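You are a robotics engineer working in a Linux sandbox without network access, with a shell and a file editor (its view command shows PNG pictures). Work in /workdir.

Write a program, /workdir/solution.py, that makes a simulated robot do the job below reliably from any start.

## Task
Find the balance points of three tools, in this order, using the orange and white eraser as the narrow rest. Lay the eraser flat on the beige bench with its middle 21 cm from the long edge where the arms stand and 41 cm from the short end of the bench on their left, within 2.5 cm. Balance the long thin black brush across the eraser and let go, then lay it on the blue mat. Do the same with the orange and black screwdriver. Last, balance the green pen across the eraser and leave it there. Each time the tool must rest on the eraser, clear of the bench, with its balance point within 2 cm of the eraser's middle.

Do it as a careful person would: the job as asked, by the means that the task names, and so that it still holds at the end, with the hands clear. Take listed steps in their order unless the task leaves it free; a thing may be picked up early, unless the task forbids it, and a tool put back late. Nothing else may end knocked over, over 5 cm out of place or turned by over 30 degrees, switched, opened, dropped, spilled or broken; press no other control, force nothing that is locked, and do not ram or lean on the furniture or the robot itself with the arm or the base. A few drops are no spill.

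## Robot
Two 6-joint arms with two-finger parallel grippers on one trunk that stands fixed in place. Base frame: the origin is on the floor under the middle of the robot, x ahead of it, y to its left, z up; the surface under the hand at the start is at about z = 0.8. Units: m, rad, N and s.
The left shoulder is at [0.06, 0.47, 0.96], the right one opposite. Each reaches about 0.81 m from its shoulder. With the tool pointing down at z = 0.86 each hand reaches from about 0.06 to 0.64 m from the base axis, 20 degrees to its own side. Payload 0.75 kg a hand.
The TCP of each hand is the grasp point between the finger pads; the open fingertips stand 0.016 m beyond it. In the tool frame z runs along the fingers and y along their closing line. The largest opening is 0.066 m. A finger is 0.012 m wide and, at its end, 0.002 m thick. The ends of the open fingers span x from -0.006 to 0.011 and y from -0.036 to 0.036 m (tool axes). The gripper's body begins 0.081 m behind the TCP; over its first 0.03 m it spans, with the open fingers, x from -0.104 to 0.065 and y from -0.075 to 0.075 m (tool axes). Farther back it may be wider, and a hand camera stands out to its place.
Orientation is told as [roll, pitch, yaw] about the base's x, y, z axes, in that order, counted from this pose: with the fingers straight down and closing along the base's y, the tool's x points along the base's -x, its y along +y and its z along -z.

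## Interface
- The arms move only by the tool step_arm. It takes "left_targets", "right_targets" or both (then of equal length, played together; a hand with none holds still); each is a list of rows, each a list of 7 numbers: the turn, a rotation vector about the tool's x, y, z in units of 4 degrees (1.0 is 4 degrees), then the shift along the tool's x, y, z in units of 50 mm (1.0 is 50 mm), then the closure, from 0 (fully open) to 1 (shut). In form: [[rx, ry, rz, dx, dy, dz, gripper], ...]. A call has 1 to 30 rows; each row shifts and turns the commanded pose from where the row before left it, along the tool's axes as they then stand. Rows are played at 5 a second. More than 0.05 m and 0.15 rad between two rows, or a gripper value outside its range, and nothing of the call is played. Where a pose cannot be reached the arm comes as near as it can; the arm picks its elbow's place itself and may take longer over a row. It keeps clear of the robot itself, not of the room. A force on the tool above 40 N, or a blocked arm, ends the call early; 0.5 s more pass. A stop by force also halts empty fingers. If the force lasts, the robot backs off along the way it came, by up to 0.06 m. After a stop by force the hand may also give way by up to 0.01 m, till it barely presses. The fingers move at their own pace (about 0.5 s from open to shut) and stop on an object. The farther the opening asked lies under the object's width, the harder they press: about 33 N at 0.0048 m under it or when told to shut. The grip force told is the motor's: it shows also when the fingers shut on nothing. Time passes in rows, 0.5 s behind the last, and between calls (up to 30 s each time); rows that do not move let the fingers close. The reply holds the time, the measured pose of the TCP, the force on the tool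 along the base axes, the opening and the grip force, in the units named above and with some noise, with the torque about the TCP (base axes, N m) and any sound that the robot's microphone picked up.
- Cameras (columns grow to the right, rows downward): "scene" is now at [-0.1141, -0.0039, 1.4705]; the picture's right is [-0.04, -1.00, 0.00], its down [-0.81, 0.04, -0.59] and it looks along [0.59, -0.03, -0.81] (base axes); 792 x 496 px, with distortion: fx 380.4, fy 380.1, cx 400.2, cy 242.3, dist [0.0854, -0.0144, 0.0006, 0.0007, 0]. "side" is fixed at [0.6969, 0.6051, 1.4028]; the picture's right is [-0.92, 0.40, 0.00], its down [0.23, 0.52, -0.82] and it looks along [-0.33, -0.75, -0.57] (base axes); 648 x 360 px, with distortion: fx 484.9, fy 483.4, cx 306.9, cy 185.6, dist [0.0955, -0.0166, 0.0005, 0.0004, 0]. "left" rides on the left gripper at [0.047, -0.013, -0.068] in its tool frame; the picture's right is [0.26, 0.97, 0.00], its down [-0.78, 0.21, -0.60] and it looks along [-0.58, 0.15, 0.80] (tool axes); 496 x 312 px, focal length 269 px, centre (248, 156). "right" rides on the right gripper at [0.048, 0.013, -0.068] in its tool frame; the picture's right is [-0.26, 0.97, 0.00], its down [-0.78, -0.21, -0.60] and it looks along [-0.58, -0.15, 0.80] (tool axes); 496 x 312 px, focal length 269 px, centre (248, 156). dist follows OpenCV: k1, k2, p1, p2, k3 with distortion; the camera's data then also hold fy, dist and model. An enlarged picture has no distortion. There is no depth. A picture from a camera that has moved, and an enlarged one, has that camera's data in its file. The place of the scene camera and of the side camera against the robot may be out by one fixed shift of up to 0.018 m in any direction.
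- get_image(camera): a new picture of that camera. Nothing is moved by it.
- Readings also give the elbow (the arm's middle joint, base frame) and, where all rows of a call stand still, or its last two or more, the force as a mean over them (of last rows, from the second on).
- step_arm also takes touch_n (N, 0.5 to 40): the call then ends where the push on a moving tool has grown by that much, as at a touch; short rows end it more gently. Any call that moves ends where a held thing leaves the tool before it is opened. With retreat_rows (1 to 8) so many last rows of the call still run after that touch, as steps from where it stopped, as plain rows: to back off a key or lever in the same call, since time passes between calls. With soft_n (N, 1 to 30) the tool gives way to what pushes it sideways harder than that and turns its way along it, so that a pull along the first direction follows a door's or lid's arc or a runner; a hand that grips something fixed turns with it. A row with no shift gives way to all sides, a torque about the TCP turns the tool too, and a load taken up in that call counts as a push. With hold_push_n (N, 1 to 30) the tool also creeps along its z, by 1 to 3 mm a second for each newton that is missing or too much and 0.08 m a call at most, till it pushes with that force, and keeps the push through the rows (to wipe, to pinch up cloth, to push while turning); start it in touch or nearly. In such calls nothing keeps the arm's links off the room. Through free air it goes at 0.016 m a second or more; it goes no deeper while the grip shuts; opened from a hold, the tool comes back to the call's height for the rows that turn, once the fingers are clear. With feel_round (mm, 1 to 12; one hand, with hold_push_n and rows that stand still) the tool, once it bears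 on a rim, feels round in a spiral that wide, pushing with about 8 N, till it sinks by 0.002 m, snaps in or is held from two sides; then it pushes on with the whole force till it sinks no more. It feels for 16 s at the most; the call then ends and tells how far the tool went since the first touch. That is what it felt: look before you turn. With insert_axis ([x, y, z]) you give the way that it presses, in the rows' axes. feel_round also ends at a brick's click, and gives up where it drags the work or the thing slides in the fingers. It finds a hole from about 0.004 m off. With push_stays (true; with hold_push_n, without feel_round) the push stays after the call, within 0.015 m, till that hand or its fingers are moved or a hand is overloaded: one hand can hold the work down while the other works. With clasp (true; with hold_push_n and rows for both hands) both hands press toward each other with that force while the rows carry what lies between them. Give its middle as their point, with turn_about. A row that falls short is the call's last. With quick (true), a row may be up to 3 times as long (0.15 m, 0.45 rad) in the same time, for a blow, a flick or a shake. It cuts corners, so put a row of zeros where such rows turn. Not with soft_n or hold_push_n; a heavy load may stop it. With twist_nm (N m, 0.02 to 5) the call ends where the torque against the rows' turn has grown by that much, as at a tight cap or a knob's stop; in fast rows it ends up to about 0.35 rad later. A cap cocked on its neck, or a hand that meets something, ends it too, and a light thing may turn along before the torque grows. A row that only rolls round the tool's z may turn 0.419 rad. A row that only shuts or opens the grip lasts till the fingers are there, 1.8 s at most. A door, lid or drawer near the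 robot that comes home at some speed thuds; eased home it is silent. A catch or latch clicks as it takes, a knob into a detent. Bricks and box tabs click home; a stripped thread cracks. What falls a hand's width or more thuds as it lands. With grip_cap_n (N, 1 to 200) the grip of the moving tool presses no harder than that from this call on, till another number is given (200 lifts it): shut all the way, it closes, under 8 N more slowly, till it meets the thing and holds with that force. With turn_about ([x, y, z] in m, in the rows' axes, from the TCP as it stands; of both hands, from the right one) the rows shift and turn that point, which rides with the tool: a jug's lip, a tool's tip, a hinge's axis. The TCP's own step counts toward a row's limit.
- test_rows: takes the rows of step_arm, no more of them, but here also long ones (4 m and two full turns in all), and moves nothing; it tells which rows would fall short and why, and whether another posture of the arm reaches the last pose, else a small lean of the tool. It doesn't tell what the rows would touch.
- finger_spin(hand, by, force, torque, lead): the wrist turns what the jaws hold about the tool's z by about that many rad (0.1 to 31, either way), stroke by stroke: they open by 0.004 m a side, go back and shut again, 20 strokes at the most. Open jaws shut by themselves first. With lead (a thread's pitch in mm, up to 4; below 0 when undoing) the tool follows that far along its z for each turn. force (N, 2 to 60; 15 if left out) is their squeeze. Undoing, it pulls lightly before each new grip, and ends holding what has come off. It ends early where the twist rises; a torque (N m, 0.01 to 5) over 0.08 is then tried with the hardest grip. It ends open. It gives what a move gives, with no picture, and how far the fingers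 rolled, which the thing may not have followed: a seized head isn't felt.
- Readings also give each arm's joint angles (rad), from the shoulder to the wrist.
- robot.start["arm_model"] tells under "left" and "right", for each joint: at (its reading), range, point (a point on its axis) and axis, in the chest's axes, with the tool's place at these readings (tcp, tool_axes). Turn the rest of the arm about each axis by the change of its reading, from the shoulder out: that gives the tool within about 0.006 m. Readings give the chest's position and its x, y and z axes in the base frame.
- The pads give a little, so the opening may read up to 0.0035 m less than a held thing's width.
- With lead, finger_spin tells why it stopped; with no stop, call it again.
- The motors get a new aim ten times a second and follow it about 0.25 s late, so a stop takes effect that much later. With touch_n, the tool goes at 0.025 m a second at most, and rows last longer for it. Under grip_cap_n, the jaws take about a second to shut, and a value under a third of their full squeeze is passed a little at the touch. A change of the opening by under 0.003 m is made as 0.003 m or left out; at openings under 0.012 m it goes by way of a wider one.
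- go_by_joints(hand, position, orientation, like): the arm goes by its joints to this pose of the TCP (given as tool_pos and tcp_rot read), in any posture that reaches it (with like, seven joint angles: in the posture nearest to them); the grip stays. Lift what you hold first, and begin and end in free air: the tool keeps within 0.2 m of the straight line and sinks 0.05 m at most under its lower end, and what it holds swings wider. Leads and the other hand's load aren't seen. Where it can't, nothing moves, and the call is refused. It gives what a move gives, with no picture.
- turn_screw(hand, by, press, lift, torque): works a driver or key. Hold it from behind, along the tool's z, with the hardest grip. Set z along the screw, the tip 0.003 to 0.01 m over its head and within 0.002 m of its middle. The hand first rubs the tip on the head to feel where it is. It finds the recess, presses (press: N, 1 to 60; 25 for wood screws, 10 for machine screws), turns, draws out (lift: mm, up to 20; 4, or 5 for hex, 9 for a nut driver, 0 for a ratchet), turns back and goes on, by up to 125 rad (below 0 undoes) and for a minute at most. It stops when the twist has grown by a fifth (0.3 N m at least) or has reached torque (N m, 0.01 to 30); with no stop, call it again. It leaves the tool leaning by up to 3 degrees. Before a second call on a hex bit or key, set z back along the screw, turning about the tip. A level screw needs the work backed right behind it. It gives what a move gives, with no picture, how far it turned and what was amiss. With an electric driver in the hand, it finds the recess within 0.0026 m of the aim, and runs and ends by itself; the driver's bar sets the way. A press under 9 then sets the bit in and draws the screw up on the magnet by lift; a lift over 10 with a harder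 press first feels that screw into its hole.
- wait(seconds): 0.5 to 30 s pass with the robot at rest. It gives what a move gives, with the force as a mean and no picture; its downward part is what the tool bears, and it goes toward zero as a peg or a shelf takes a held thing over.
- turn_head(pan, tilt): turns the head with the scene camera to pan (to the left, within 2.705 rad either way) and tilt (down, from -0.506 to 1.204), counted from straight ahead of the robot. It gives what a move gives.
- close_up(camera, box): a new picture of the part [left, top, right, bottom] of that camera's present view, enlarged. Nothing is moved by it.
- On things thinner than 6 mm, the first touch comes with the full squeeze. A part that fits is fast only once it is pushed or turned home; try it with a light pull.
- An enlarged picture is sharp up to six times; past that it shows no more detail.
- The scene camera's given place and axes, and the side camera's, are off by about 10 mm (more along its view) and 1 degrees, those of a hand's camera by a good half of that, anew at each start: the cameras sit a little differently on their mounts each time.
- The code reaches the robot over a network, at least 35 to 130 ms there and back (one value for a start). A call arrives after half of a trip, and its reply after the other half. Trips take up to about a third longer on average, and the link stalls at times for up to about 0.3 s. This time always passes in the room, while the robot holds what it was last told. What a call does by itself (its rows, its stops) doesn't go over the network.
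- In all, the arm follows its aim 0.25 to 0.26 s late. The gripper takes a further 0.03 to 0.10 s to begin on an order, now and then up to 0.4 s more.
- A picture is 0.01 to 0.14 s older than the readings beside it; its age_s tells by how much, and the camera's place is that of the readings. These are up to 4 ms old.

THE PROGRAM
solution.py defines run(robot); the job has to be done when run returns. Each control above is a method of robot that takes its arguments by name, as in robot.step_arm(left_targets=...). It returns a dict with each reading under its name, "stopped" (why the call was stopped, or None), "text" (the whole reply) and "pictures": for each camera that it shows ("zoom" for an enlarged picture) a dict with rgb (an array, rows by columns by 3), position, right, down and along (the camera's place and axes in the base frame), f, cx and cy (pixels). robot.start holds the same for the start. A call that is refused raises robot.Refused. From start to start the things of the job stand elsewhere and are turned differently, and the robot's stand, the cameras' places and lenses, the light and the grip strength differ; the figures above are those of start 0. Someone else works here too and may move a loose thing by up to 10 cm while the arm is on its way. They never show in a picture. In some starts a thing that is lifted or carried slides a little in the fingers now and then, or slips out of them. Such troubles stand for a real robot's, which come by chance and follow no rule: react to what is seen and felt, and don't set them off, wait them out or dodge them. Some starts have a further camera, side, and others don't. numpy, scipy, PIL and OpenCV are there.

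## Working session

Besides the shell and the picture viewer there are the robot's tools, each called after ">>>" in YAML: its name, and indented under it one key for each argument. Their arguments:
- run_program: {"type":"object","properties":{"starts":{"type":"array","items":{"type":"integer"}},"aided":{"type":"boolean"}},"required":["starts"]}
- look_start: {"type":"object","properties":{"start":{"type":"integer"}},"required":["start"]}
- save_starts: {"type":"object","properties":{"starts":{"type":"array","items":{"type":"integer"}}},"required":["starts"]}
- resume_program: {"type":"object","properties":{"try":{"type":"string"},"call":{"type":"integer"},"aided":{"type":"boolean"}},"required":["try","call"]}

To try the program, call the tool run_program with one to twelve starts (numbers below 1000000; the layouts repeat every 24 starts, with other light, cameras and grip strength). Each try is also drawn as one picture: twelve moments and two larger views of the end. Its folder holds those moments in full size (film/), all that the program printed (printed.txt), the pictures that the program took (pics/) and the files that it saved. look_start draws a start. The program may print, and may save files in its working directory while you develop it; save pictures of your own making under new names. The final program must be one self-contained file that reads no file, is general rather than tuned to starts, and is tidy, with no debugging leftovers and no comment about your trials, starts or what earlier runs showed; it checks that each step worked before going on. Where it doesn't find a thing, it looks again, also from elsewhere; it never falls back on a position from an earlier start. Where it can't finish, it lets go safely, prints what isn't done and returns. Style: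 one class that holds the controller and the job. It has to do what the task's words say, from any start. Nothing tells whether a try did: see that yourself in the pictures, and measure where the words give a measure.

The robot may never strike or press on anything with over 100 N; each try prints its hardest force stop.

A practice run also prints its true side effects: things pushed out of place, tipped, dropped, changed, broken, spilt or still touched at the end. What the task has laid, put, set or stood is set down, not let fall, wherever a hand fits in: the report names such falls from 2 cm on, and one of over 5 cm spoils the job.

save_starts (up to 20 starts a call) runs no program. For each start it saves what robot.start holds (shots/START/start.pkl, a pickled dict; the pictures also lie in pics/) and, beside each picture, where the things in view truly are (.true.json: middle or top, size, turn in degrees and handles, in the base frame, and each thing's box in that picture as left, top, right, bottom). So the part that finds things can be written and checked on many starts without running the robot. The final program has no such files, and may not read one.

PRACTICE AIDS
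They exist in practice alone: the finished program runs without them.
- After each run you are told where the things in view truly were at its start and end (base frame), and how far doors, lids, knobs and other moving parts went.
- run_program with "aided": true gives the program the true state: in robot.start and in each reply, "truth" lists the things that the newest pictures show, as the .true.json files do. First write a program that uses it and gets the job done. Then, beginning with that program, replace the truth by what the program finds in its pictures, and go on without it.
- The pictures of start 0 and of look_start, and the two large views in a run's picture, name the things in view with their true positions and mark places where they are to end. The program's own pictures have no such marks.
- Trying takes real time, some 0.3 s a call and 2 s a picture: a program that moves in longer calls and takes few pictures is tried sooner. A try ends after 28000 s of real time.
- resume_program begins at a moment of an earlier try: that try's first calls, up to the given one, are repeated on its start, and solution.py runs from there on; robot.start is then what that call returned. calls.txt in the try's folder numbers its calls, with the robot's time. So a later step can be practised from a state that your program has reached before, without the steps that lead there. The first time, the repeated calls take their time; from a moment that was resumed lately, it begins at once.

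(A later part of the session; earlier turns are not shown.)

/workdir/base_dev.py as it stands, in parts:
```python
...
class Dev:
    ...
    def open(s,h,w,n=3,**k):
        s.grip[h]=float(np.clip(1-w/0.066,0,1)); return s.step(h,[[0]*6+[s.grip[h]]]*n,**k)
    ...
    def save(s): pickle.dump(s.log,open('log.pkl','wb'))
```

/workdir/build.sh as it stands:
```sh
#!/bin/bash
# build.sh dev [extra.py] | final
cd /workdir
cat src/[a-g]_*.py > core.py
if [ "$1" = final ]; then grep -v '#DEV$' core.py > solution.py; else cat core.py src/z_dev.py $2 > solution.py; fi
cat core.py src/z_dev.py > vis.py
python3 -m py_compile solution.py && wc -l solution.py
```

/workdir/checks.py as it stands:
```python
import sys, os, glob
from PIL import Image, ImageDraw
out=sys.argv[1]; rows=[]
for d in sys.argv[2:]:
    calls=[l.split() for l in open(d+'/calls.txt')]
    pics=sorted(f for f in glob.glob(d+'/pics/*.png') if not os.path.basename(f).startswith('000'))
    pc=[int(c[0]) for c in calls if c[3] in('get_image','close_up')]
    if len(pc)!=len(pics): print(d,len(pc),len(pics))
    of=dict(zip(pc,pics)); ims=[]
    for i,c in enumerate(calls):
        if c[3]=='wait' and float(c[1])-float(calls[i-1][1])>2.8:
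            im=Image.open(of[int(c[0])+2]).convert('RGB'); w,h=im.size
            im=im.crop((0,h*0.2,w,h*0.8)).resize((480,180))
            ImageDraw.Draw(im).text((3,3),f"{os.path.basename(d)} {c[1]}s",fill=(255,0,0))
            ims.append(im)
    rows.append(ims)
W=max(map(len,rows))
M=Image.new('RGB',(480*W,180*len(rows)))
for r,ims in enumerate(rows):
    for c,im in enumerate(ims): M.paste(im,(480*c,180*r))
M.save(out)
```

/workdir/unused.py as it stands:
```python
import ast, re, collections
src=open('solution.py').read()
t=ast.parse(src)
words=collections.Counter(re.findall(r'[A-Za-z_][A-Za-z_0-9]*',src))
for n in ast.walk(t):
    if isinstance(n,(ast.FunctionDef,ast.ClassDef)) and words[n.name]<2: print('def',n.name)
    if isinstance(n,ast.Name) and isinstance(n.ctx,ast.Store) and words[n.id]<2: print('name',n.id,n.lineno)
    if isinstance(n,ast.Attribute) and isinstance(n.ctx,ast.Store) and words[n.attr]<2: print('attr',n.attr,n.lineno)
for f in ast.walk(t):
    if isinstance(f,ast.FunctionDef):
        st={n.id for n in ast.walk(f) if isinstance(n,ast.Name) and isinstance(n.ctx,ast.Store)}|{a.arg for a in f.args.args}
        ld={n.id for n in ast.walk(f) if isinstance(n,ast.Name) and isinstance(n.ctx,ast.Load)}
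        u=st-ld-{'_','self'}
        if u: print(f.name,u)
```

```bash
cd /workdir && cp final_023.py solution.py; python checks.py m.png runs/025_start{146,158,161}; grep "screwdriver" runs/025_start158/dev.txt | grep -v "  fit\|locate\|search" | sed 's/  */ /g' | cut -c1-200 | head -30; echo; grep "look.* pen\|plan pen\|grip.* pen" runs/025_start161/dev.txt | sed 's/  */ /g' | cut -c1-170 | head -14
```

```text
[ 10 11] find screwdriver 0.74 [0.4 0.1]
[ 11 11] look scene screwdriver [444.1 117.3 812.6] h179.8 p-3.5 ERR [ 2.1 5.3 -2.4] h-0.2 tilt 0 [0.8, 0.831]
[124 136] plan screwdriver->eraser none
[124 136] plan screwdriver->bench cost 1.2 left at [-47. 0. 8.1] way -1.0 tilt 10 open 60 clear 122 goal [305. 15.7 812.6] h91 q [[1.09, 0.2, 0.97, -0.85], [1.08, -0.13, 0.93, 0.55]] (0.0s)
[128 145] look left screwdriver [439.5 118.2 812.3] h-179.9 p-3.5 ERR [-2.5 6.2 -2.7] h0.1 tilt 0 [0.8, 0.831]
[131 149] look left screwdriver [440. 117.9 812.3] h-179.9 p-3.5 ERR [-2. 5.9 -2.7] h0.1 tilt 0 [0.8, 0.831]
[133 150] look left screwdriver [440. 118. 812.3] h-179.9 p-3.5 ERR [-2. 6. -2.7] h0.1 tilt 0 [0.8, 0.831]
[135 153] pre-grip left w60.1 g0.5 tips 3.5 F[17.0, -15.5, -5.8] screwdriver [440. 118. 812.3] h-179.9 p-3.5 ERR [-2. 6. -2.7] h0.1 tilt 0 [0.8, 0.831]
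[136 156] gripped left w31.2 g18.4 tips 3.3 F[6.2, -5.3, -0.9] screwdriver [438.2 118.5 812.5] h179.8 p-3.0 ERR [-3.8 6.5 -2.5] h-0.2 tilt 0 [0.8, 0.831] inhand [47.7 0. -2.7] [ -0. -10.]
[138 157] look left screwdriver [438.5 119.7 826.6] h-179.7 p-2.1 ERR [-2.5 5.7 -1.4] h0.3 tilt 0 [0.812, 0.844] inhand [45.7 -0.2 -3.3] [ -0.2 -10.4]
[139 157] look scene screwdriver [438.6 119.6 825.7] h-179.8 p-2.6 ERR [-2.4 5.6 -2.3] h0.2 tilt 0 [0.812, 0.844] inhand [45.7 -0.2 -3.2] [ -0.2 -10.3]
[142 163] look left screwdriver [307.8 15.3 828.7] h90.3 p-3.8 ERR [ 0.8 4.3 -3.3] h-0.7 tilt 1 [0.815, 0.849] inhand [45.9 -0.3 -3.3] [-0.1 -9.7]
[143 163] look scene screwdriver [306.9 15. 829.2] h90.6 p-4.1 ERR [-0.1 4. -2.8] h-0.4 tilt 1 [0.815, 0.849] inhand [45.9 -0.3 -3.3] [-0.2 -9.7]
[150 171] set left w31.2 g17.8 tips 2.4 F[-8.5, 15.3, 0.2] screwdriver [307.8 15.1 812.7] h90.2 p-3.2 ERR [-0.2 4.1 -3.3] h0.2 tilt 1 [0.8, 0.832] inhand [45.9 -0.3 -3.3] [-0.2 -9.7]
[151 172] loosed left w37.2 g0.1 tips 2.4 F[-5.0, 9.6, 0.6] screwdriver [307.8 15.1 812.7] h90.2 p-3.4 ERR [-0.2 4.1 -2.3] h0.2 tilt 0 [0.8, 0.831]
[152 173] opened left w60.2 g0.2 tips 2.7 F[1.3, -3.5, 2.7] screwdriver [307.8 15.1 812.7] h90.2 p-3.4 ERR [-0.2 4.1 -2.3] h0.2 tilt 0 [0.8, 0.831]
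[158 180] look left screwdriver [308.8 15.4 812.6] h90.0 p-3.4 ERR [ 0.8 4.4 -2.4] h-0.0 tilt 0 [0.8, 0.831]
[159 180] look scene screwdriver [308.3 14.8 812.6] h90.0 p-3.5 ERR [ 0.3 3.8 -2.4] h0.0 tilt 0 [0.8, 0.831]
[159 180] plan screwdriver->eraser cost 0.4 right at [-43. 0. 7.] way 1.0 tilt 0 open 60 clear 42 goal [419.3 -78.2 824.9] h90 q [[1.07, -0.03, 1.2, -0.49], [1.17, 0.0, 1.12, -0.8]] (0.0s)
[163 190] look right screwdriver [308.4 14.8 812.6] h90.0 p-3.5 ERR [ 0.4 3.8 -2.4] h-0.0 tilt 0 [0.8, 0.831]
[166 192] look right MISSED screwdriver [308.4 14.8 812.6] h90.0 p-3.5 ERR [36.4 53.8 4.6] h2.0 tilt 173 [0.78, 0.835]
[167 192] look scene screwdriver [271.6 -35.2 812.6] h88.7 p-3.5 ERR [-0.4 3.8 4.6] h0.7 tilt 173 [0.78, 0.835]
[167 192] plan screwdriver->eraser cost 0.4 right at [-43. 0. 7.] way 1.0 tilt 0 open 60 clear 58 goal [419.3 -78.1 824.9] h90 q [[1.41, -0.03, 1.05, -0.44], [1.17, 0.0, 1.12, -0.8]] (0.0s)
[172 199] look right screwdriver [271.7 -35.2 812.6] h88.5 p-3.6 ERR [-0.3 3.8 4.6] h0.5 tilt 173 [0.78, 0.835]
[175 202] look right screwdriver [271.6 -35.3 812.6] h88.5 p-3.6 ERR [-0.4 3.7 4.6] h0.5 tilt 173 [0.78, 0.835]
[177 203] look right screwdriver [271.6 -35.2 812.5] h88.5 p-3.6 ERR [-0.4 3.8 4.5] h0.5 tilt 173 [0.78, 0.835]
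[180 207] pre-grip right w60.0 g0.1 tips 5.0 F[1.3, 3.7, -6.4] screwdriver [271.6 -35.2 812.5] h88.5 p-3.6 ERR [-0.4 3.8 4.5] h0.5 tilt 173 [0.78, 0.835]
[181 209] gripped right w32.0 g18.0 tips 5.0 F[4.7, 9.5, -0.5] screwdriver [270.4 -35.8 812.5] h88.5 p-3.7 ERR [-1.6 3.2 4.5] h2.5 tilt 173 [0.78, 0.836] inhand [-43.9 -0. 5.7] [ 0. -0.2]
[183 211] look right screwdriver [272.1 -34.4 825.9] h86.7 p-3.6 ERR [-0.9 4.6 3.9] h0.7 tilt 173 [0.793, 0.85] inhand [-45.3 -1. 6.2] [-1.3 -0.5]
[184 211] look scene screwdriver [272.2 -34.8 826.4] h86.4 p-3.7 ERR [-0.8 4.2 4.4] h0.4 tilt 173 [0.793, 0.85] inhand [-45.2 -1. 6.1] [-1.4 -0.4]

[ 12 12] look scene pen [ 369.6 -203.5 805. ] h-179.6 p0.1 ERR [ 5.6 14.5 -0. ] h0.4 tilt 0 [0.8, 0.81]
[242 294] plan pen->eraser cost 1.2 right at [23. 0. 12.1] way -1.0 tilt 10 open 38 clear 84 goal [416.6 -49.2 817.2] h-90 q [[1.9, -0.21, 0.65, 0.97], [1.12, 0.14, 1.01,
[244 297] look right pen [ 360.4 -220.4 805.1] h179.5 p0.0 ERR [-3.6 -2.4 0.1] h-0.5 tilt 0 [0.8, 0.81]
[247 301] look right pen [ 360.3 -220.3 805.1] h179.6 p-0.0 ERR [-3.7 -2.3 0.1] h-0.4 tilt 0 [0.8, 0.81]
[249 303] look right MISSED pen [ 360.3 -220.3 805.1] h179.6 p-0.0 ERR [ 14.3 -64.3 0.1] h5.6 tilt 179 [0.8, 0.81]
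[250 303] look scene MISSED pen [ 360.3 -220.3 805.1] h179.6 p-0.0 ERR [ 14.3 -64.3 0.1] h5.6 tilt 179 [0.8, 0.81]
[256 312] look scene pen [ 343.4 -155.9 805. ] h173.3 p0.0 ERR [-2.6 0.1 -0. ] h-0.7 tilt 179 [0.8, 0.81]
[260 312] plan pen->eraser cost 1.2 right at [23. 0. 12.1] way -1.0 tilt 10 open 38 clear 51 goal [416.5 -49.3 817.2] h-90 q [[1.72, -0.22, 0.77, 1.23], [1.12, 0.14, 1.01
[262 317] look right pen [ 343.5 -155.8 805. ] h173.3 p0.0 ERR [-2.5 0.2 0. ] h-0.7 tilt 179 [0.8, 0.81]
[265 321] look right pen [ 343.5 -155.9 805. ] h173.3 p0.0 ERR [-2.5 0.1 0. ] h-0.7 tilt 179 [0.8, 0.81]
[267 323] look right pen [ 343.5 -155.9 805.1] h173.3 p-0.0 ERR [-2.5 0.1 0.1] h-0.7 tilt 179 [0.8, 0.81]
[272 329] pre-grip right w37.7 g3.6 tips 1.2 F[-2.5, -0.8, 7.9] pen [ 343.5 -155.9 805.1] h173.3 p-0.0 ERR [-2.5 0.1 0.1] h-0.7 tilt 179 [0.8, 0.81]
[273 331] gripped right w9.2 g18.3 tips 1.2 F[1.0, 3.3, 3.1] pen [ 344.5 -156.1 805.2] h173.4 p-0.2 ERR [-2.5 -0.1 0.2] h-1.6 tilt 179 [0.8, 0.81] inhand [-20.2 0. 17.1] 
[275 332] look right pen [ 344. -155.8 819.8] h173.9 p-0.3 ERR [-3. 0.2 0.8] h-0.1 tilt 178 [0.814, 0.824] inhand [-19.3 0. 16.4] [-0.6 -9.8]
```

View /workdir/m.png

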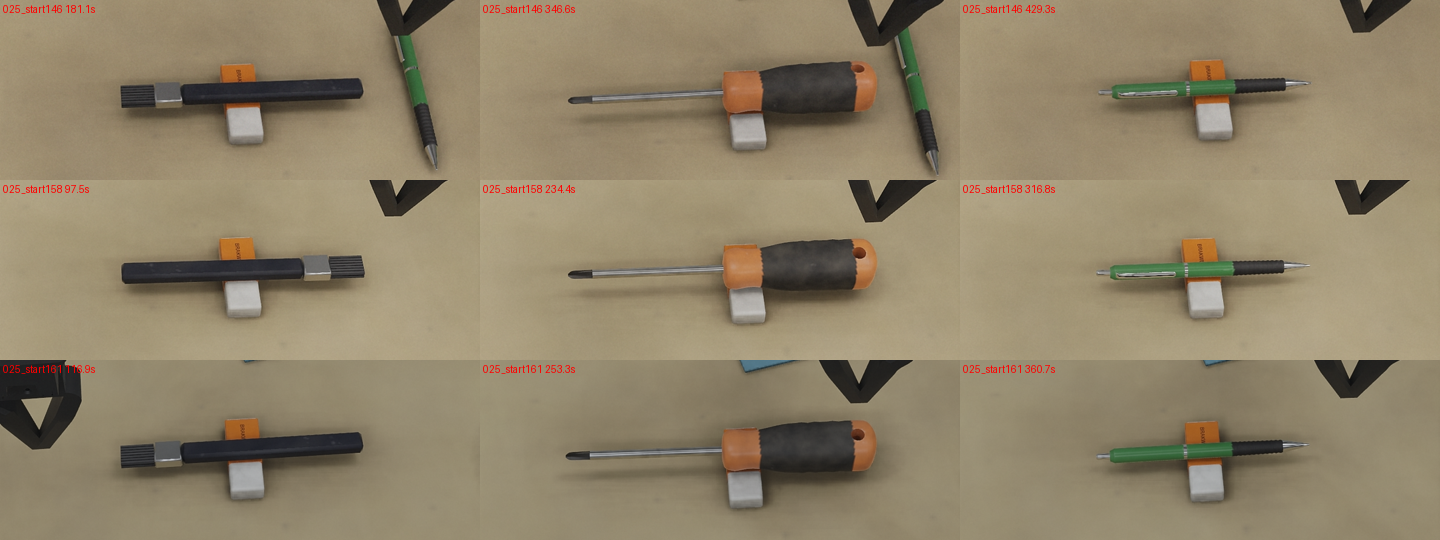

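```bash
cd /workdir && ./build.sh final && awk 'length>120' solution.py; python unused.py; grep -n "dev\|DEV\|open(\|truth\|pickle" solution.py; cp solution.py final_026.py; cp -r src src_026; diff final_023.py solution.py; grep -n "#" solution.py | cut -c1-140
```

```text
1382 solution.py
def __init__
spot_goals {'name'}
377c377,382
< def search(view, camera, pieces, hidden, guess, extent, headings):
---
> def all_turns(name):
>     """The turns (degrees) in which to seek a thing; the mat looks the same after half a turn."""
>     return np.arange(-88, 92 if name == "mat" else 272, 4)
> 
> 
> def search(view, camera, pieces, hidden, guess, extent, turns):
391,392c396,397
<     for heading in headings:
<         pose = frame(turn([0, 0, heading]) @ guess[:3, :3], guess[:3, 3])
---
>     for angle in np.radians(turns):
>         pose = frame(turn([0, 0, angle]) @ guess[:3, :3], guess[:3, 3])
719c724
<             headings = np.arange(0, 360, 4) if widely else (0,) if held else (0, -4, 4, -8, 8)
---
>             turns = all_turns(name) if widely else (0,) if held else (0, -4, 4, -8, 8)
721c726
<                            [0.13 if widely else 0.06] * 2, np.radians(headings))
---
>                            [0.13 if widely else 0.06] * 2, turns)
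767d771
<         headings = np.radians(np.arange(0, 180 if name == "mat" else 360, 4))
769c773
<                         (0.36, 0.62), headings)[0] for view in views]
---
>                         (0.36, 0.62), all_turns(name))[0] for view in views]
22:RAIL_WIDTH = 0.045                      # metal rail between the beige top and the long edge
27:# A thing's x runs along it to its tip. Stations: x, half width, half height (mm) and the
28:# colour from there on. The first number tells how square the section is (2 is round).
45:# A shut finger's stations in the tool frame: z, x from, x to, y from, y to (mm).
49:# Along a thing's x (m): the first guess of its balance point, the stretch fit for gripping,
50:# and the places by which it can be fetched nearer when that stretch is out of reach.
66:CLUTTER_HEIGHT = 0.07                   # taken for anything on the bench that has no model
69:# Standard errors: three of place (m) and three of turn (rad), or one for each joint (rad).
508:    # ---------------------------------------------------------------- the filter
617:    # ---------------------------------------------------------------- seeing
844:    # ---------------------------------------------------------------- moving
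945:    # ---------------------------------------------------------------- planning
1103:    # ---------------------------------------------------------------- handling
1294:    # ---------------------------------------------------------------- the job
```

>>> run_program:
  starts: [2400,2426,2452,2478,2504,2530,2556,2582,2608,2634,2660,2686]

```text
start 2400: the program ran to its end; ended at 317 s after 279 calls; force stops 0; side effects: none; picture: runs/026_start2400/film.png
truly, at the start (base frame, m): eraser middle [0.277, -0.063, 0.806], turned 180.0 degrees; test bench top [0.61, -0.55, 0.8], turned 180.0 degrees; flux brush middle [0.401, -0.018, 0.804], turned 180.0 degrees; rework mat top [0.662, -0.111, 0.802], turned 80.0 degrees; cross screwdriver middle [0.321, 0.198, 0.815], turned 180.0 degrees; pen middle [0.441, -0.23, 0.805], turned 180.0 degrees; rework mat middle [0.662, -0.111, 0.801], turned 80.0 degrees
truly, at the end (base frame, m): eraser middle [0.419, -0.1, 0.806], turned -180.0 degrees; test bench top [0.61, -0.55, 0.8], turned 180.0 degrees; flux brush middle [0.637, -0.084, 0.807], turned -145.0 degrees; rework mat top [0.663, -0.112, 0.802], turned 80.0 degrees; cross screwdriver middle [0.658, -0.14, 0.818], turned 35.0 degrees; pen middle [0.417, -0.1, 0.817], turned -89.0 degrees; small board tray middle [0.612, -0.475, 0.832], turned 180.0 degrees
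truly, parts that move: tray clamp air switch turns from 0 (shut) to 90 (open) degrees: 0 at the start, 0 to 0 on the way, 0 at the end
The brush balances 80 mm from its tip.
The screwdriver balances 119 mm from its tip.
The pen balances 71 mm from its tip.
Done: the brush and the screwdriver lie on the mat, and the pen is balanced.

start 2426: the program ran to its end; ended at 376 s after 312 calls; force stops 0; side effects: none; picture: runs/026_start2426/film.png
truly, at the start (base frame, m): eraser middle [0.393, 0.002, 0.806], turned 180.0 degrees; test bench top [0.61, -0.55, 0.8], turned 180.0 degrees; flux brush middle [0.445, 0.04, 0.804], turned 180.0 degrees; rework mat top [0.673, -0.186, 0.802], turned 8.0 degrees; cross screwdriver middle [0.325, 0.13, 0.815], turned 180.0 degrees; pen middle [0.432, -0.216, 0.805], turned 180.0 degrees; rework mat middle [0.673, -0.186, 0.801], turned 8.0 degrees; small board tray middle [0.612, -0.475, 0.832], turned 180.0 degrees
truly, at the end (base frame, m): eraser middle [0.419, -0.099, 0.806], turned -180.0 degrees; test bench top [0.61, -0.55, 0.8], turned 180.0 degrees; flux brush middle [0.64, -0.185, 0.807], turned 23.0 degrees; rework mat top [0.673, -0.186, 0.802], turned 8.0 degrees; cross screwdriver middle [0.67, -0.236, 0.818], turned 23.0 degrees; pen middle [0.417, -0.099, 0.817], turned -89.0 degrees; small board tray middle [0.612, -0.475, 0.832], turned 180.0 degrees
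truly, parts that move: tray clamp air switch turns from 0 (shut) to 90 (open) degrees: 0 at the start, 0 to 0 on the way, 0 at the end; main switch turns from 0 (shut) to 90 (open) degrees: 90 at the start, 90 to 90 on the way, 90 at the end
The brush balances 81 mm from its tip.
The screwdriver balances 120 mm from its tip.
The pen balances 70 mm from its tip.
Done: the brush and the screwdriver lie on the mat, and the pen is balanced.

start 2452: the program ran to its end; ended at 376 s after 312 calls; force stops 0; side effects: none; picture: runs/026_start2452/film.png
truly, at the start (base frame, m): eraser middle [0.395, -0.038, 0.806], turned 180.0 degrees; test bench top [0.61, -0.65, 0.8], turned 180.0 degrees; flux brush middle [0.458, 0.064, 0.804], turned 180.0 degrees; rework mat top [0.699, -0.13, 0.802], turned -169.0 degrees; cross screwdriver middle [0.443, 0.141, 0.815], turned 180.0 degrees; pen middle [0.302, -0.307, 0.805], turned 180.0 degrees; rework mat middle [0.699, -0.13, 0.801], turned -169.0 degrees; small board tray middle [0.612, -0.575, 0.832], turned 180.0 degrees
truly, at the end (base frame, m): eraser middle [0.419, -0.201, 0.806], turned 180.0 degrees; test bench top [0.61, -0.65, 0.8], turned 180.0 degrees; flux brush middle [0.665, -0.125, 0.807], turned 26.0 degrees; rework mat top [0.699, -0.13, 0.802], turned -169.0 degrees; cross screwdriver middle [0.697, -0.181, 0.818], turned 25.0 degrees; pen middle [0.416, -0.202, 0.817], turned -89.0 degrees; small board tray middle [0.612, -0.575, 0.832], turned 180.0 degrees
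truly, parts that move: tray clamp air switch turns from 0 (shut) to 90 (open) degrees: 0 at the start, 0 to 0 on the way, 0 at the end
The brush balances 82 mm from its tip.
The screwdriver balances 119 mm from its tip.
The pen balances 72 mm from its tip.
Done: the brush and the screwdriver lie on the mat, and the pen is balanced.

start 2478: the program ran to its end; ended at 328 s after 273 calls; force stops 0; side effects: none; picture: runs/026_start2478/film.png
truly, at the start (base frame, m): eraser middle [0.258, -0.031, 0.806], turned 180.0 degrees; test bench top [0.61, -0.6, 0.8], turned 180.0 degrees; flux brush middle [0.368, 0.053, 0.804], turned 180.0 degrees; rework mat top [0.624, -0.147, 0.802], turned 3.0 degrees; cross screwdriver middle [0.333, 0.199, 0.815], turned 180.0 degrees; pen middle [0.432, -0.35, 0.805], turned 180.0 degrees; rework mat middle [0.624, -0.147, 0.801], turned 3.0 degrees
truly, at the end (base frame, m): eraser middle [0.421, -0.148, 0.806], turned -180.0 degrees; test bench top [0.61, -0.6, 0.8], turned 180.0 degrees; flux brush middle [0.553, -0.108, 0.807], turned -132.0 degrees; rework mat top [0.624, -0.147, 0.802], turned 3.0 degrees; cross screwdriver middle [0.594, -0.148, 0.818], turned 48.0 degrees; pen middle [0.42, -0.147, 0.817], turned -90.0 degrees; small board tray middle [0.612, -0.525, 0.832], turned 180.0 degrees
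truly, parts that move: tray clamp air switch turns from 0 (shut) to 90 (open) degrees: 0 at the start, 0 to 0 on the way, 0 at the end
The brush balances 80 mm from its tip.
The screwdriver balances 119 mm from its tip.
The pen balances 71 mm from its tip.
Done: the brush and the screwdriver lie on the mat, and the pen is balanced.

start 2504: the program ran to its end; ended at 334 s after 276 calls; force stops 0; side effects: none; picture: runs/026_start2504/film.png
truly, at the start (base frame, m): eraser middle [0.235, -0.065, 0.806], turned 180.0 degrees; test bench top [0.61, -0.55, 0.8], turned 180.0 degrees; flux brush middle [0.523, 0.048, 0.804], turned 180.0 degrees; rework mat top [0.747, -0.129, 0.802], turned 84.0 degrees; cross screwdriver middle [0.375, 0.134, 0.815], turned 180.0 degrees; pen middle [0.289, -0.286, 0.805], turned 180.0 degrees; small board tray middle [0.612, -0.475, 0.832], turned 180.0 degrees
truly, at the end (base frame, m): eraser middle [0.418, -0.098, 0.806], turned -180.0 degrees; test bench top [0.61, -0.55, 0.8], turned 180.0 degrees; flux brush middle [0.731, -0.197, 0.807], turned 24.0 degrees; rework mat top [0.748, -0.129, 0.802], turned 84.0 degrees; cross screwdriver middle [0.736, -0.138, 0.818], turned 24.0 degrees; pen middle [0.416, -0.096, 0.817], turned -90.0 degrees; small board tray middle [0.612, -0.475, 0.832], turned 180.0 degrees; near tester start button middle [0.502, -0.882, 0.931], slid to -0.0 (shut 0.0, open 0.004)
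truly, parts that move: near tester start button slides from 0 (shut) to 4 (open) mm: -0 at the start, -0 to -0 on the way, -0 at the end; tray clamp air switch turns from 0 (shut) to 90 (open) degrees: 0 at the start, 0 to 0 on the way, 0 at the end; main switch turns from 0 (shut) to 90 (open) degrees: 90 at the start, 90 to 90 on the way, 90 at the end
The brush balances 81 mm from its tip.
The screwdriver balances 118 mm from its tip.
The pen balances 69 mm from its tip.
Done: the brush and the screwdriver lie on the mat, and the pen is balanced.

start 2530: the program ran to its end; ended at 289 s after 265 calls; force stops 0; side effects: none; picture: runs/026_start2530/film.png
truly, at the start (base frame, m): eraser middle [0.37, 0.101, 0.806], turned 180.0 degrees; test bench top [0.61, -0.45, 0.8], turned 180.0 degrees; flux brush middle [0.333, 0.266, 0.804], turned 180.0 degrees; rework mat top [0.614, 0.103, 0.802], turned -89.0 degrees; cross screwdriver middle [0.458, 0.351, 0.815], turned 180.0 degrees; pen middle [0.304, -0.222, 0.805], turned 180.0 degrees; rework mat middle [0.614, 0.103, 0.801], turned -89.0 degrees; small board tray middle [0.612, -0.375, 0.832], turned 180.0 degrees
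truly, at the end (base frame, m): eraser middle [0.42, 0.001, 0.806], turned 180.0 degrees; test bench top [0.61, -0.45, 0.8], turned 180.0 degrees; flux brush middle [0.597, 0.069, 0.807], turned 137.0 degrees; rework mat top [0.614, 0.102, 0.802], turned -89.0 degrees; cross screwdriver middle [0.603, 0.145, 0.818], turned 136.0 degrees; pen middle [0.419, 0.001, 0.817], turned -91.0 degrees; near tester power switch middle [0.566, -0.773, 0.936], turned to 90.0 degrees (shut 0.0, open 90.0)
truly, parts that move: near tester power switch turns from 0 (shut) to 90 (open) degrees: 90 at the start, 90 to 90 on the way, 90 at the end; spray bottle trigger turns from 0 (shut) to 20 (open) degrees: -0 at the start, -0 to -0 on the way, -0 at the end
The brush balances 82 mm from its tip.
Setback: the screwdriver isn't where it was.
The screwdriver balances 120 mm from its tip.
The pen balances 71 mm from its tip.
Done: the brush and the screwdriver lie on the mat, and the pen is balanced.

start 2556: the program ran to its end; ended at 325 s after 282 calls; force stops 0; side effects: none; picture: runs/026_start2556/film.png
truly, at the start (base frame, m): eraser middle [0.253, -0.007, 0.806], turned 180.0 degrees; test bench top [0.61, -0.6, 0.8], turned 180.0 degrees; flux brush middle [0.44, 0.018, 0.804], turned 180.0 degrees; rework mat top [0.667, -0.214, 0.802], turned 22.0 degrees; cross screwdriver middle [0.396, 0.218, 0.815], turned 180.0 degrees; pen middle [0.368, -0.267, 0.805], turned 180.0 degrees; rework mat middle [0.667, -0.214, 0.801], turned 22.0 degrees
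truly, at the end (base frame, m): eraser middle [0.42, -0.15, 0.806], turned 180.0 degrees; test bench top [0.61, -0.6, 0.8], turned 180.0 degrees; flux brush middle [0.643, -0.172, 0.807], turned -159.0 degrees; rework mat top [0.667, -0.214, 0.802], turned 22.0 degrees; cross screwdriver middle [0.674, -0.232, 0.818], turned 22.0 degrees; pen middle [0.417, -0.15, 0.817], turned -90.0 degrees; small board tray middle [0.612, -0.525, 0.832], turned 180.0 degrees
truly, parts that move: tray clamp air switch turns from 0 (shut) to 90 (open) degrees: 0 at the start, 0 to 0 on the way, 0 at the end; main switch turns from 0 (shut) to 90 (open) degrees: 90 at the start, 90 to 90 on the way, 90 at the end
The brush balances 82 mm from its tip.
The screwdriver balances 118 mm from its tip.
The pen balances 71 mm from its tip.
Done: the brush and the screwdriver lie on the mat, and the pen is balanced.

start 2582: the program ran to its end; ended at 319 s after 271 calls; force stops 0; side effects: none; picture: runs/026_start2582/film.png
truly, at the start (base frame, m): eraser middle [0.278, -0.183, 0.806], turned 180.0 degrees; test bench top [0.61, -0.55, 0.8], turned 180.0 degrees; flux brush middle [0.317, 0.017, 0.804], turned 180.0 degrees; rework mat top [0.715, -0.138, 0.802], turned -7.0 degrees; cross screwdriver middle [0.442, 0.112, 0.815], turned 180.0 degrees; pen middle [0.265, -0.233, 0.805], turned 180.0 degrees
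truly, at the end (base frame, m): eraser middle [0.419, -0.1, 0.806], turned 180.0 degrees; test bench top [0.61, -0.55, 0.8], turned 180.0 degrees; flux brush middle [0.652, -0.158, 0.807], turned -142.0 degrees; rework mat top [0.715, -0.138, 0.802], turned -7.0 degrees; cross screwdriver middle [0.74, -0.181, 0.818], turned 23.0 degrees; pen middle [0.416, -0.1, 0.817], turned -90.0 degrees; small board tray middle [0.612, -0.475, 0.832], turned 180.0 degrees; near tester start button middle [0.502, -0.882, 0.931], slid to -0.0 (shut 0.0, open 0.004)
truly, parts that move: near tester start button slides from 0 (shut) to 4 (open) mm: -0 at the start, -0 to -0 on the way, -0 at the end; tray clamp air switch turns from 0 (shut) to 90 (open) degrees: 0 at the start, 0 to 0 on the way, 0 at the end; main switch turns from 0 (shut) to 90 (open) degrees: 90 at the start, 90 to 90 on the way, 90 at the end
The brush balances 81 mm from its tip.
The screwdriver balances 119 mm from its tip.
The pen balances 71 mm from its tip.
Done: the brush and the screwdriver lie on the mat, and the pen is balanced.

start 2608: the program ran to its end; ended at 335 s after 283 calls; force stops 0; side effects: none; picture: runs/026_start2608/film.png
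truly, at the start (base frame, m): eraser middle [0.261, 0.011, 0.806], turned 180.0 degrees; test bench top [0.61, -0.55, 0.8], turned 180.0 degrees; flux brush middle [0.517, 0.035, 0.804], turned 180.0 degrees; rework mat top [0.681, -0.149, 0.802], turned -65.0 degrees; cross screwdriver middle [0.335, 0.148, 0.815], turned 180.0 degrees; pen middle [0.452, -0.217, 0.805], turned 180.0 degrees; small board tray middle [0.612, -0.475, 0.832], turned 180.0 degrees; rework mat middle [0.681, -0.149, 0.801], turned -65.0 degrees
truly, at the end (base frame, m): eraser middle [0.418, -0.098, 0.806], turned 180.0 degrees; test bench top [0.61, -0.55, 0.8], turned 180.0 degrees; flux brush middle [0.701, -0.194, 0.807], turned 25.0 degrees; rework mat top [0.681, -0.149, 0.802], turned -65.0 degrees; cross screwdriver middle [0.655, -0.093, 0.818], turned 55.0 degrees; pen middle [0.412, -0.098, 0.816], turned -89.0 degrees; near tester start button middle [0.502, -0.882, 0.931], slid to -0.0 (shut 0.0, open 0.004); small board tray middle [0.612, -0.475, 0.832], turned 180.0 degrees
truly, parts that move: near tester start button slides from 0 (shut) to 4 (open) mm: -0 at the start, -0 to -0 on the way, -0 at the end; tray clamp air switch turns from 0 (shut) to 90 (open) degrees: 0 at the start, 0 to 0 on the way, 0 at the end; main switch turns from 0 (shut) to 90 (open) degrees: 90 at the start, 90 to 90 on the way, 90 at the end
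The brush balances 80 mm from its tip.
The screwdriver balances 119 mm from its tip.
The pen balances 71 mm from its tip.
Done: the brush and the screwdriver lie on the mat, and the pen is balanced.

start 2634: the program ran to its end; ended at 346 s after 304 calls; force stops 0; side effects: none; picture: runs/026_start2634/film.png
truly, at the start (base frame, m): eraser middle [0.276, -0.03, 0.806], turned 180.0 degrees; test bench top [0.61, -0.45, 0.8], turned 180.0 degrees; flux brush middle [0.295, 0.202, 0.804], turned 180.0 degrees; rework mat top [0.64, 0.138, 0.802], turned -1.0 degrees; cross screwdriver middle [0.408, 0.374, 0.815], turned 180.0 degrees; pen middle [0.431, -0.103, 0.805], turned 180.0 degrees; rework mat middle [0.64, 0.138, 0.801], turned -1.0 degrees; sponge middle [0.78, 0.33, 0.816]
truly, at the end (base frame, m): eraser middle [0.42, -0.001, 0.806], turned 179.0 degrees; test bench top [0.61, -0.45, 0.8], turned 180.0 degrees; flux brush middle [0.571, 0.096, 0.807], turned 135.0 degrees; rework mat top [0.641, 0.137, 0.802], turned -1.0 degrees; cross screwdriver middle [0.6, 0.146, 0.818], turned 135.0 degrees; pen middle [0.417, -0.001, 0.817], turned -90.0 degrees; near tester start button middle [0.502, -0.782, 0.931], slid to -0.0 (shut 0.0, open 0.004); near tester reset button middle [0.502, -0.828, 0.931], slid to -0.0 (shut 0.0, open 0.004); near tester power switch middle [0.566, -0.773, 0.936], turned to 90.0 degrees (shut 0.0, open 90.0)
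truly, parts that move: near tester start button slides from 0 (shut) to 4 (open) mm: -0 at the start, -0 to -0 on the way, -0 at the end; near tester reset button slides from 0 (shut) to 4 (open) mm: -0 at the start, -0 to -0 on the way, -0 at the end; near tester power switch turns from 0 (shut) to 90 (open) degrees: 90 at the start, 90 to 90 on the way, 90 at the end; spray bottle trigger turns from 0 (shut) to 20 (open) degrees: -0 at the start, -0 to -0 on the way, -0 at the end
The brush balances 81 mm from its tip.
The screwdriver balances 119 mm from its tip.
The pen balances 71 mm from its tip.
Done: the brush and the screwdriver lie on the mat, and the pen is balanced.

start 2660: the program ran to its end; ended at 450 s after 359 calls; force stops 0; side effects: none; picture: runs/026_start2660/film.png
truly, at the start (base frame, m): eraser middle [0.362, 0.217, 0.806], turned -180.0 degrees; test bench top [0.61, -0.45, 0.8], turned -180.0 degrees; flux brush middle [0.386, 0.271, 0.804], turned -180.0 degrees; rework mat top [0.685, 0.137, 0.802], turned 176.0 degrees; cross screwdriver middle [0.424, 0.338, 0.815], turned -180.0 degrees; pen middle [0.452, -0.093, 0.805], turned -180.0 degrees; rework mat middle [0.685, 0.137, 0.801], turned 176.0 degrees
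truly, at the end (base frame, m): eraser middle [0.424, -0.001, 0.806], turned -179.0 degrees; test bench top [0.61, -0.45, 0.8], turned -180.0 degrees; flux brush middle [0.646, 0.109, 0.807], turned 147.0 degrees; rework mat top [0.686, 0.137, 0.802], turned 176.0 degrees; cross screwdriver middle [0.676, 0.158, 0.818], turned -34.0 degrees; pen middle [0.422, -0.002, 0.817], turned -89.0 degrees; near tester start button middle [0.502, -0.782, 0.931], slid to -0.0 (shut 0.0, open 0.004); near tester reset button middle [0.502, -0.828, 0.931], slid to -0.0 (shut 0.0, open 0.004); near tester power switch middle [0.566, -0.773, 0.936], turned to 90.0 degrees (shut 0.0, open 90.0); small board tray middle [0.612, -0.375, 0.832], turned 180.0 degrees
truly, parts that move: near tester start button slides from 0 (shut) to 4 (open) mm: -0 at the start, -0 to -0 on the way, -0 at the end; near tester reset button slides from 0 (shut) to 4 (open) mm: -0 at the start, -0 to -0 on the way, -0 at the end; near tester power switch turns from 0 (shut) to 90 (open) degrees: 90 at the start, 90 to 90 on the way, 90 at the end; spray bottle trigger turns from 0 (shut) to 20 (open) degrees: -0 at the start, -0 to -0 on the way, -0 at the end
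The brush balances 81 mm from its tip.
The screwdriver balances 118 mm from its tip.
The pen balances 71 mm from its tip.
Done: the brush and the screwdriver lie on the mat, and the pen is balanced.

start 2686: the program ran to its end; ended at 327 s after 274 calls; force stops 0; side effects: none; picture: runs/026_start2686/film.png
truly, at the start (base frame, m): eraser middle [0.311, 0.275, 0.806], turned -180.0 degrees; test bench top [0.61, -0.35, 0.8], turned -180.0 degrees; flux brush middle [0.483, 0.272, 0.804], turned -180.0 degrees; rework mat top [0.631, 0.076, 0.802], turned 87.0 degrees; cross screwdriver middle [0.321, 0.342, 0.815], turned -180.0 degrees; pen middle [0.434, -0.058, 0.805], turned -180.0 degrees; small board tray middle [0.612, -0.275, 0.832], turned 180.0 degrees; rework mat middle [0.631, 0.076, 0.801], turned 87.0 degrees
truly, at the end (base frame, m): eraser middle [0.418, 0.1, 0.806], turned 180.0 degrees; test bench top [0.61, -0.35, 0.8], turned -180.0 degrees; flux brush middle [0.601, 0.054, 0.807], turned 132.0 degrees; rework mat top [0.631, 0.076, 0.802], turned 87.0 degrees; cross screwdriver middle [0.634, 0.106, 0.818], turned -47.0 degrees; pen middle [0.417, 0.101, 0.817], turned -90.0 degrees; near tester start button middle [0.502, -0.682, 0.931], slid to -0.0 (shut 0.0, open 0.004); near tester reset button middle [0.502, -0.728, 0.931], slid to -0.0 (shut 0.0, open 0.004); near tester power switch middle [0.566, -0.673, 0.936], turned to 90.0 degrees (shut 0.0, open 90.0)
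truly, parts that move: near tester start button slides from 0 (shut) to 4 (open) mm: -0 at the start, -0 to -0 on the way, -0 at the end; near tester reset button slides from 0 (shut) to 4 (open) mm: -0 at the start, -0 to -0 on the way, -0 at the end; near tester power switch turns from 0 (shut) to 90 (open) degrees: 90 at the start, 90 to 90 on the way, 90 at the end; tray clamp air switch turns from 0 (shut) to 90 (open) degrees: 0 at the start, 0 to 0 on the way, 0 at the end; spray bottle trigger turns from 0 (shut) to 20 (open) degrees: -0 at the start, -0 to -0 on the way, -0 at the end
The brush balances 80 mm from its tip.
The screwdriver balances 119 mm from its tip.
The pen balances 71 mm from its tip.
Done: the brush and the screwdriver lie on the mat, and the pen is balanced.
```

```bash
cd /workdir && python checks.py a.png runs/026_start{2400,2426,2452,2478,2504,2530} && python checks.py b.png runs/026_start{2556,2582,2608,2634,2660,2686} && python - <<'E'
from PIL import Image
a,b=Image.open('a.png'),Image.open('b.png'); M=Image.new('RGB',(a.width+b.width,a.height)); M.paste(a,(0,0)); M.paste(b,(a.width,0)); M.resize((M.width*2//3,M.height*2//3),Image.LANCZOS).save('chk026.png')
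E
```

```text
(no output)
```

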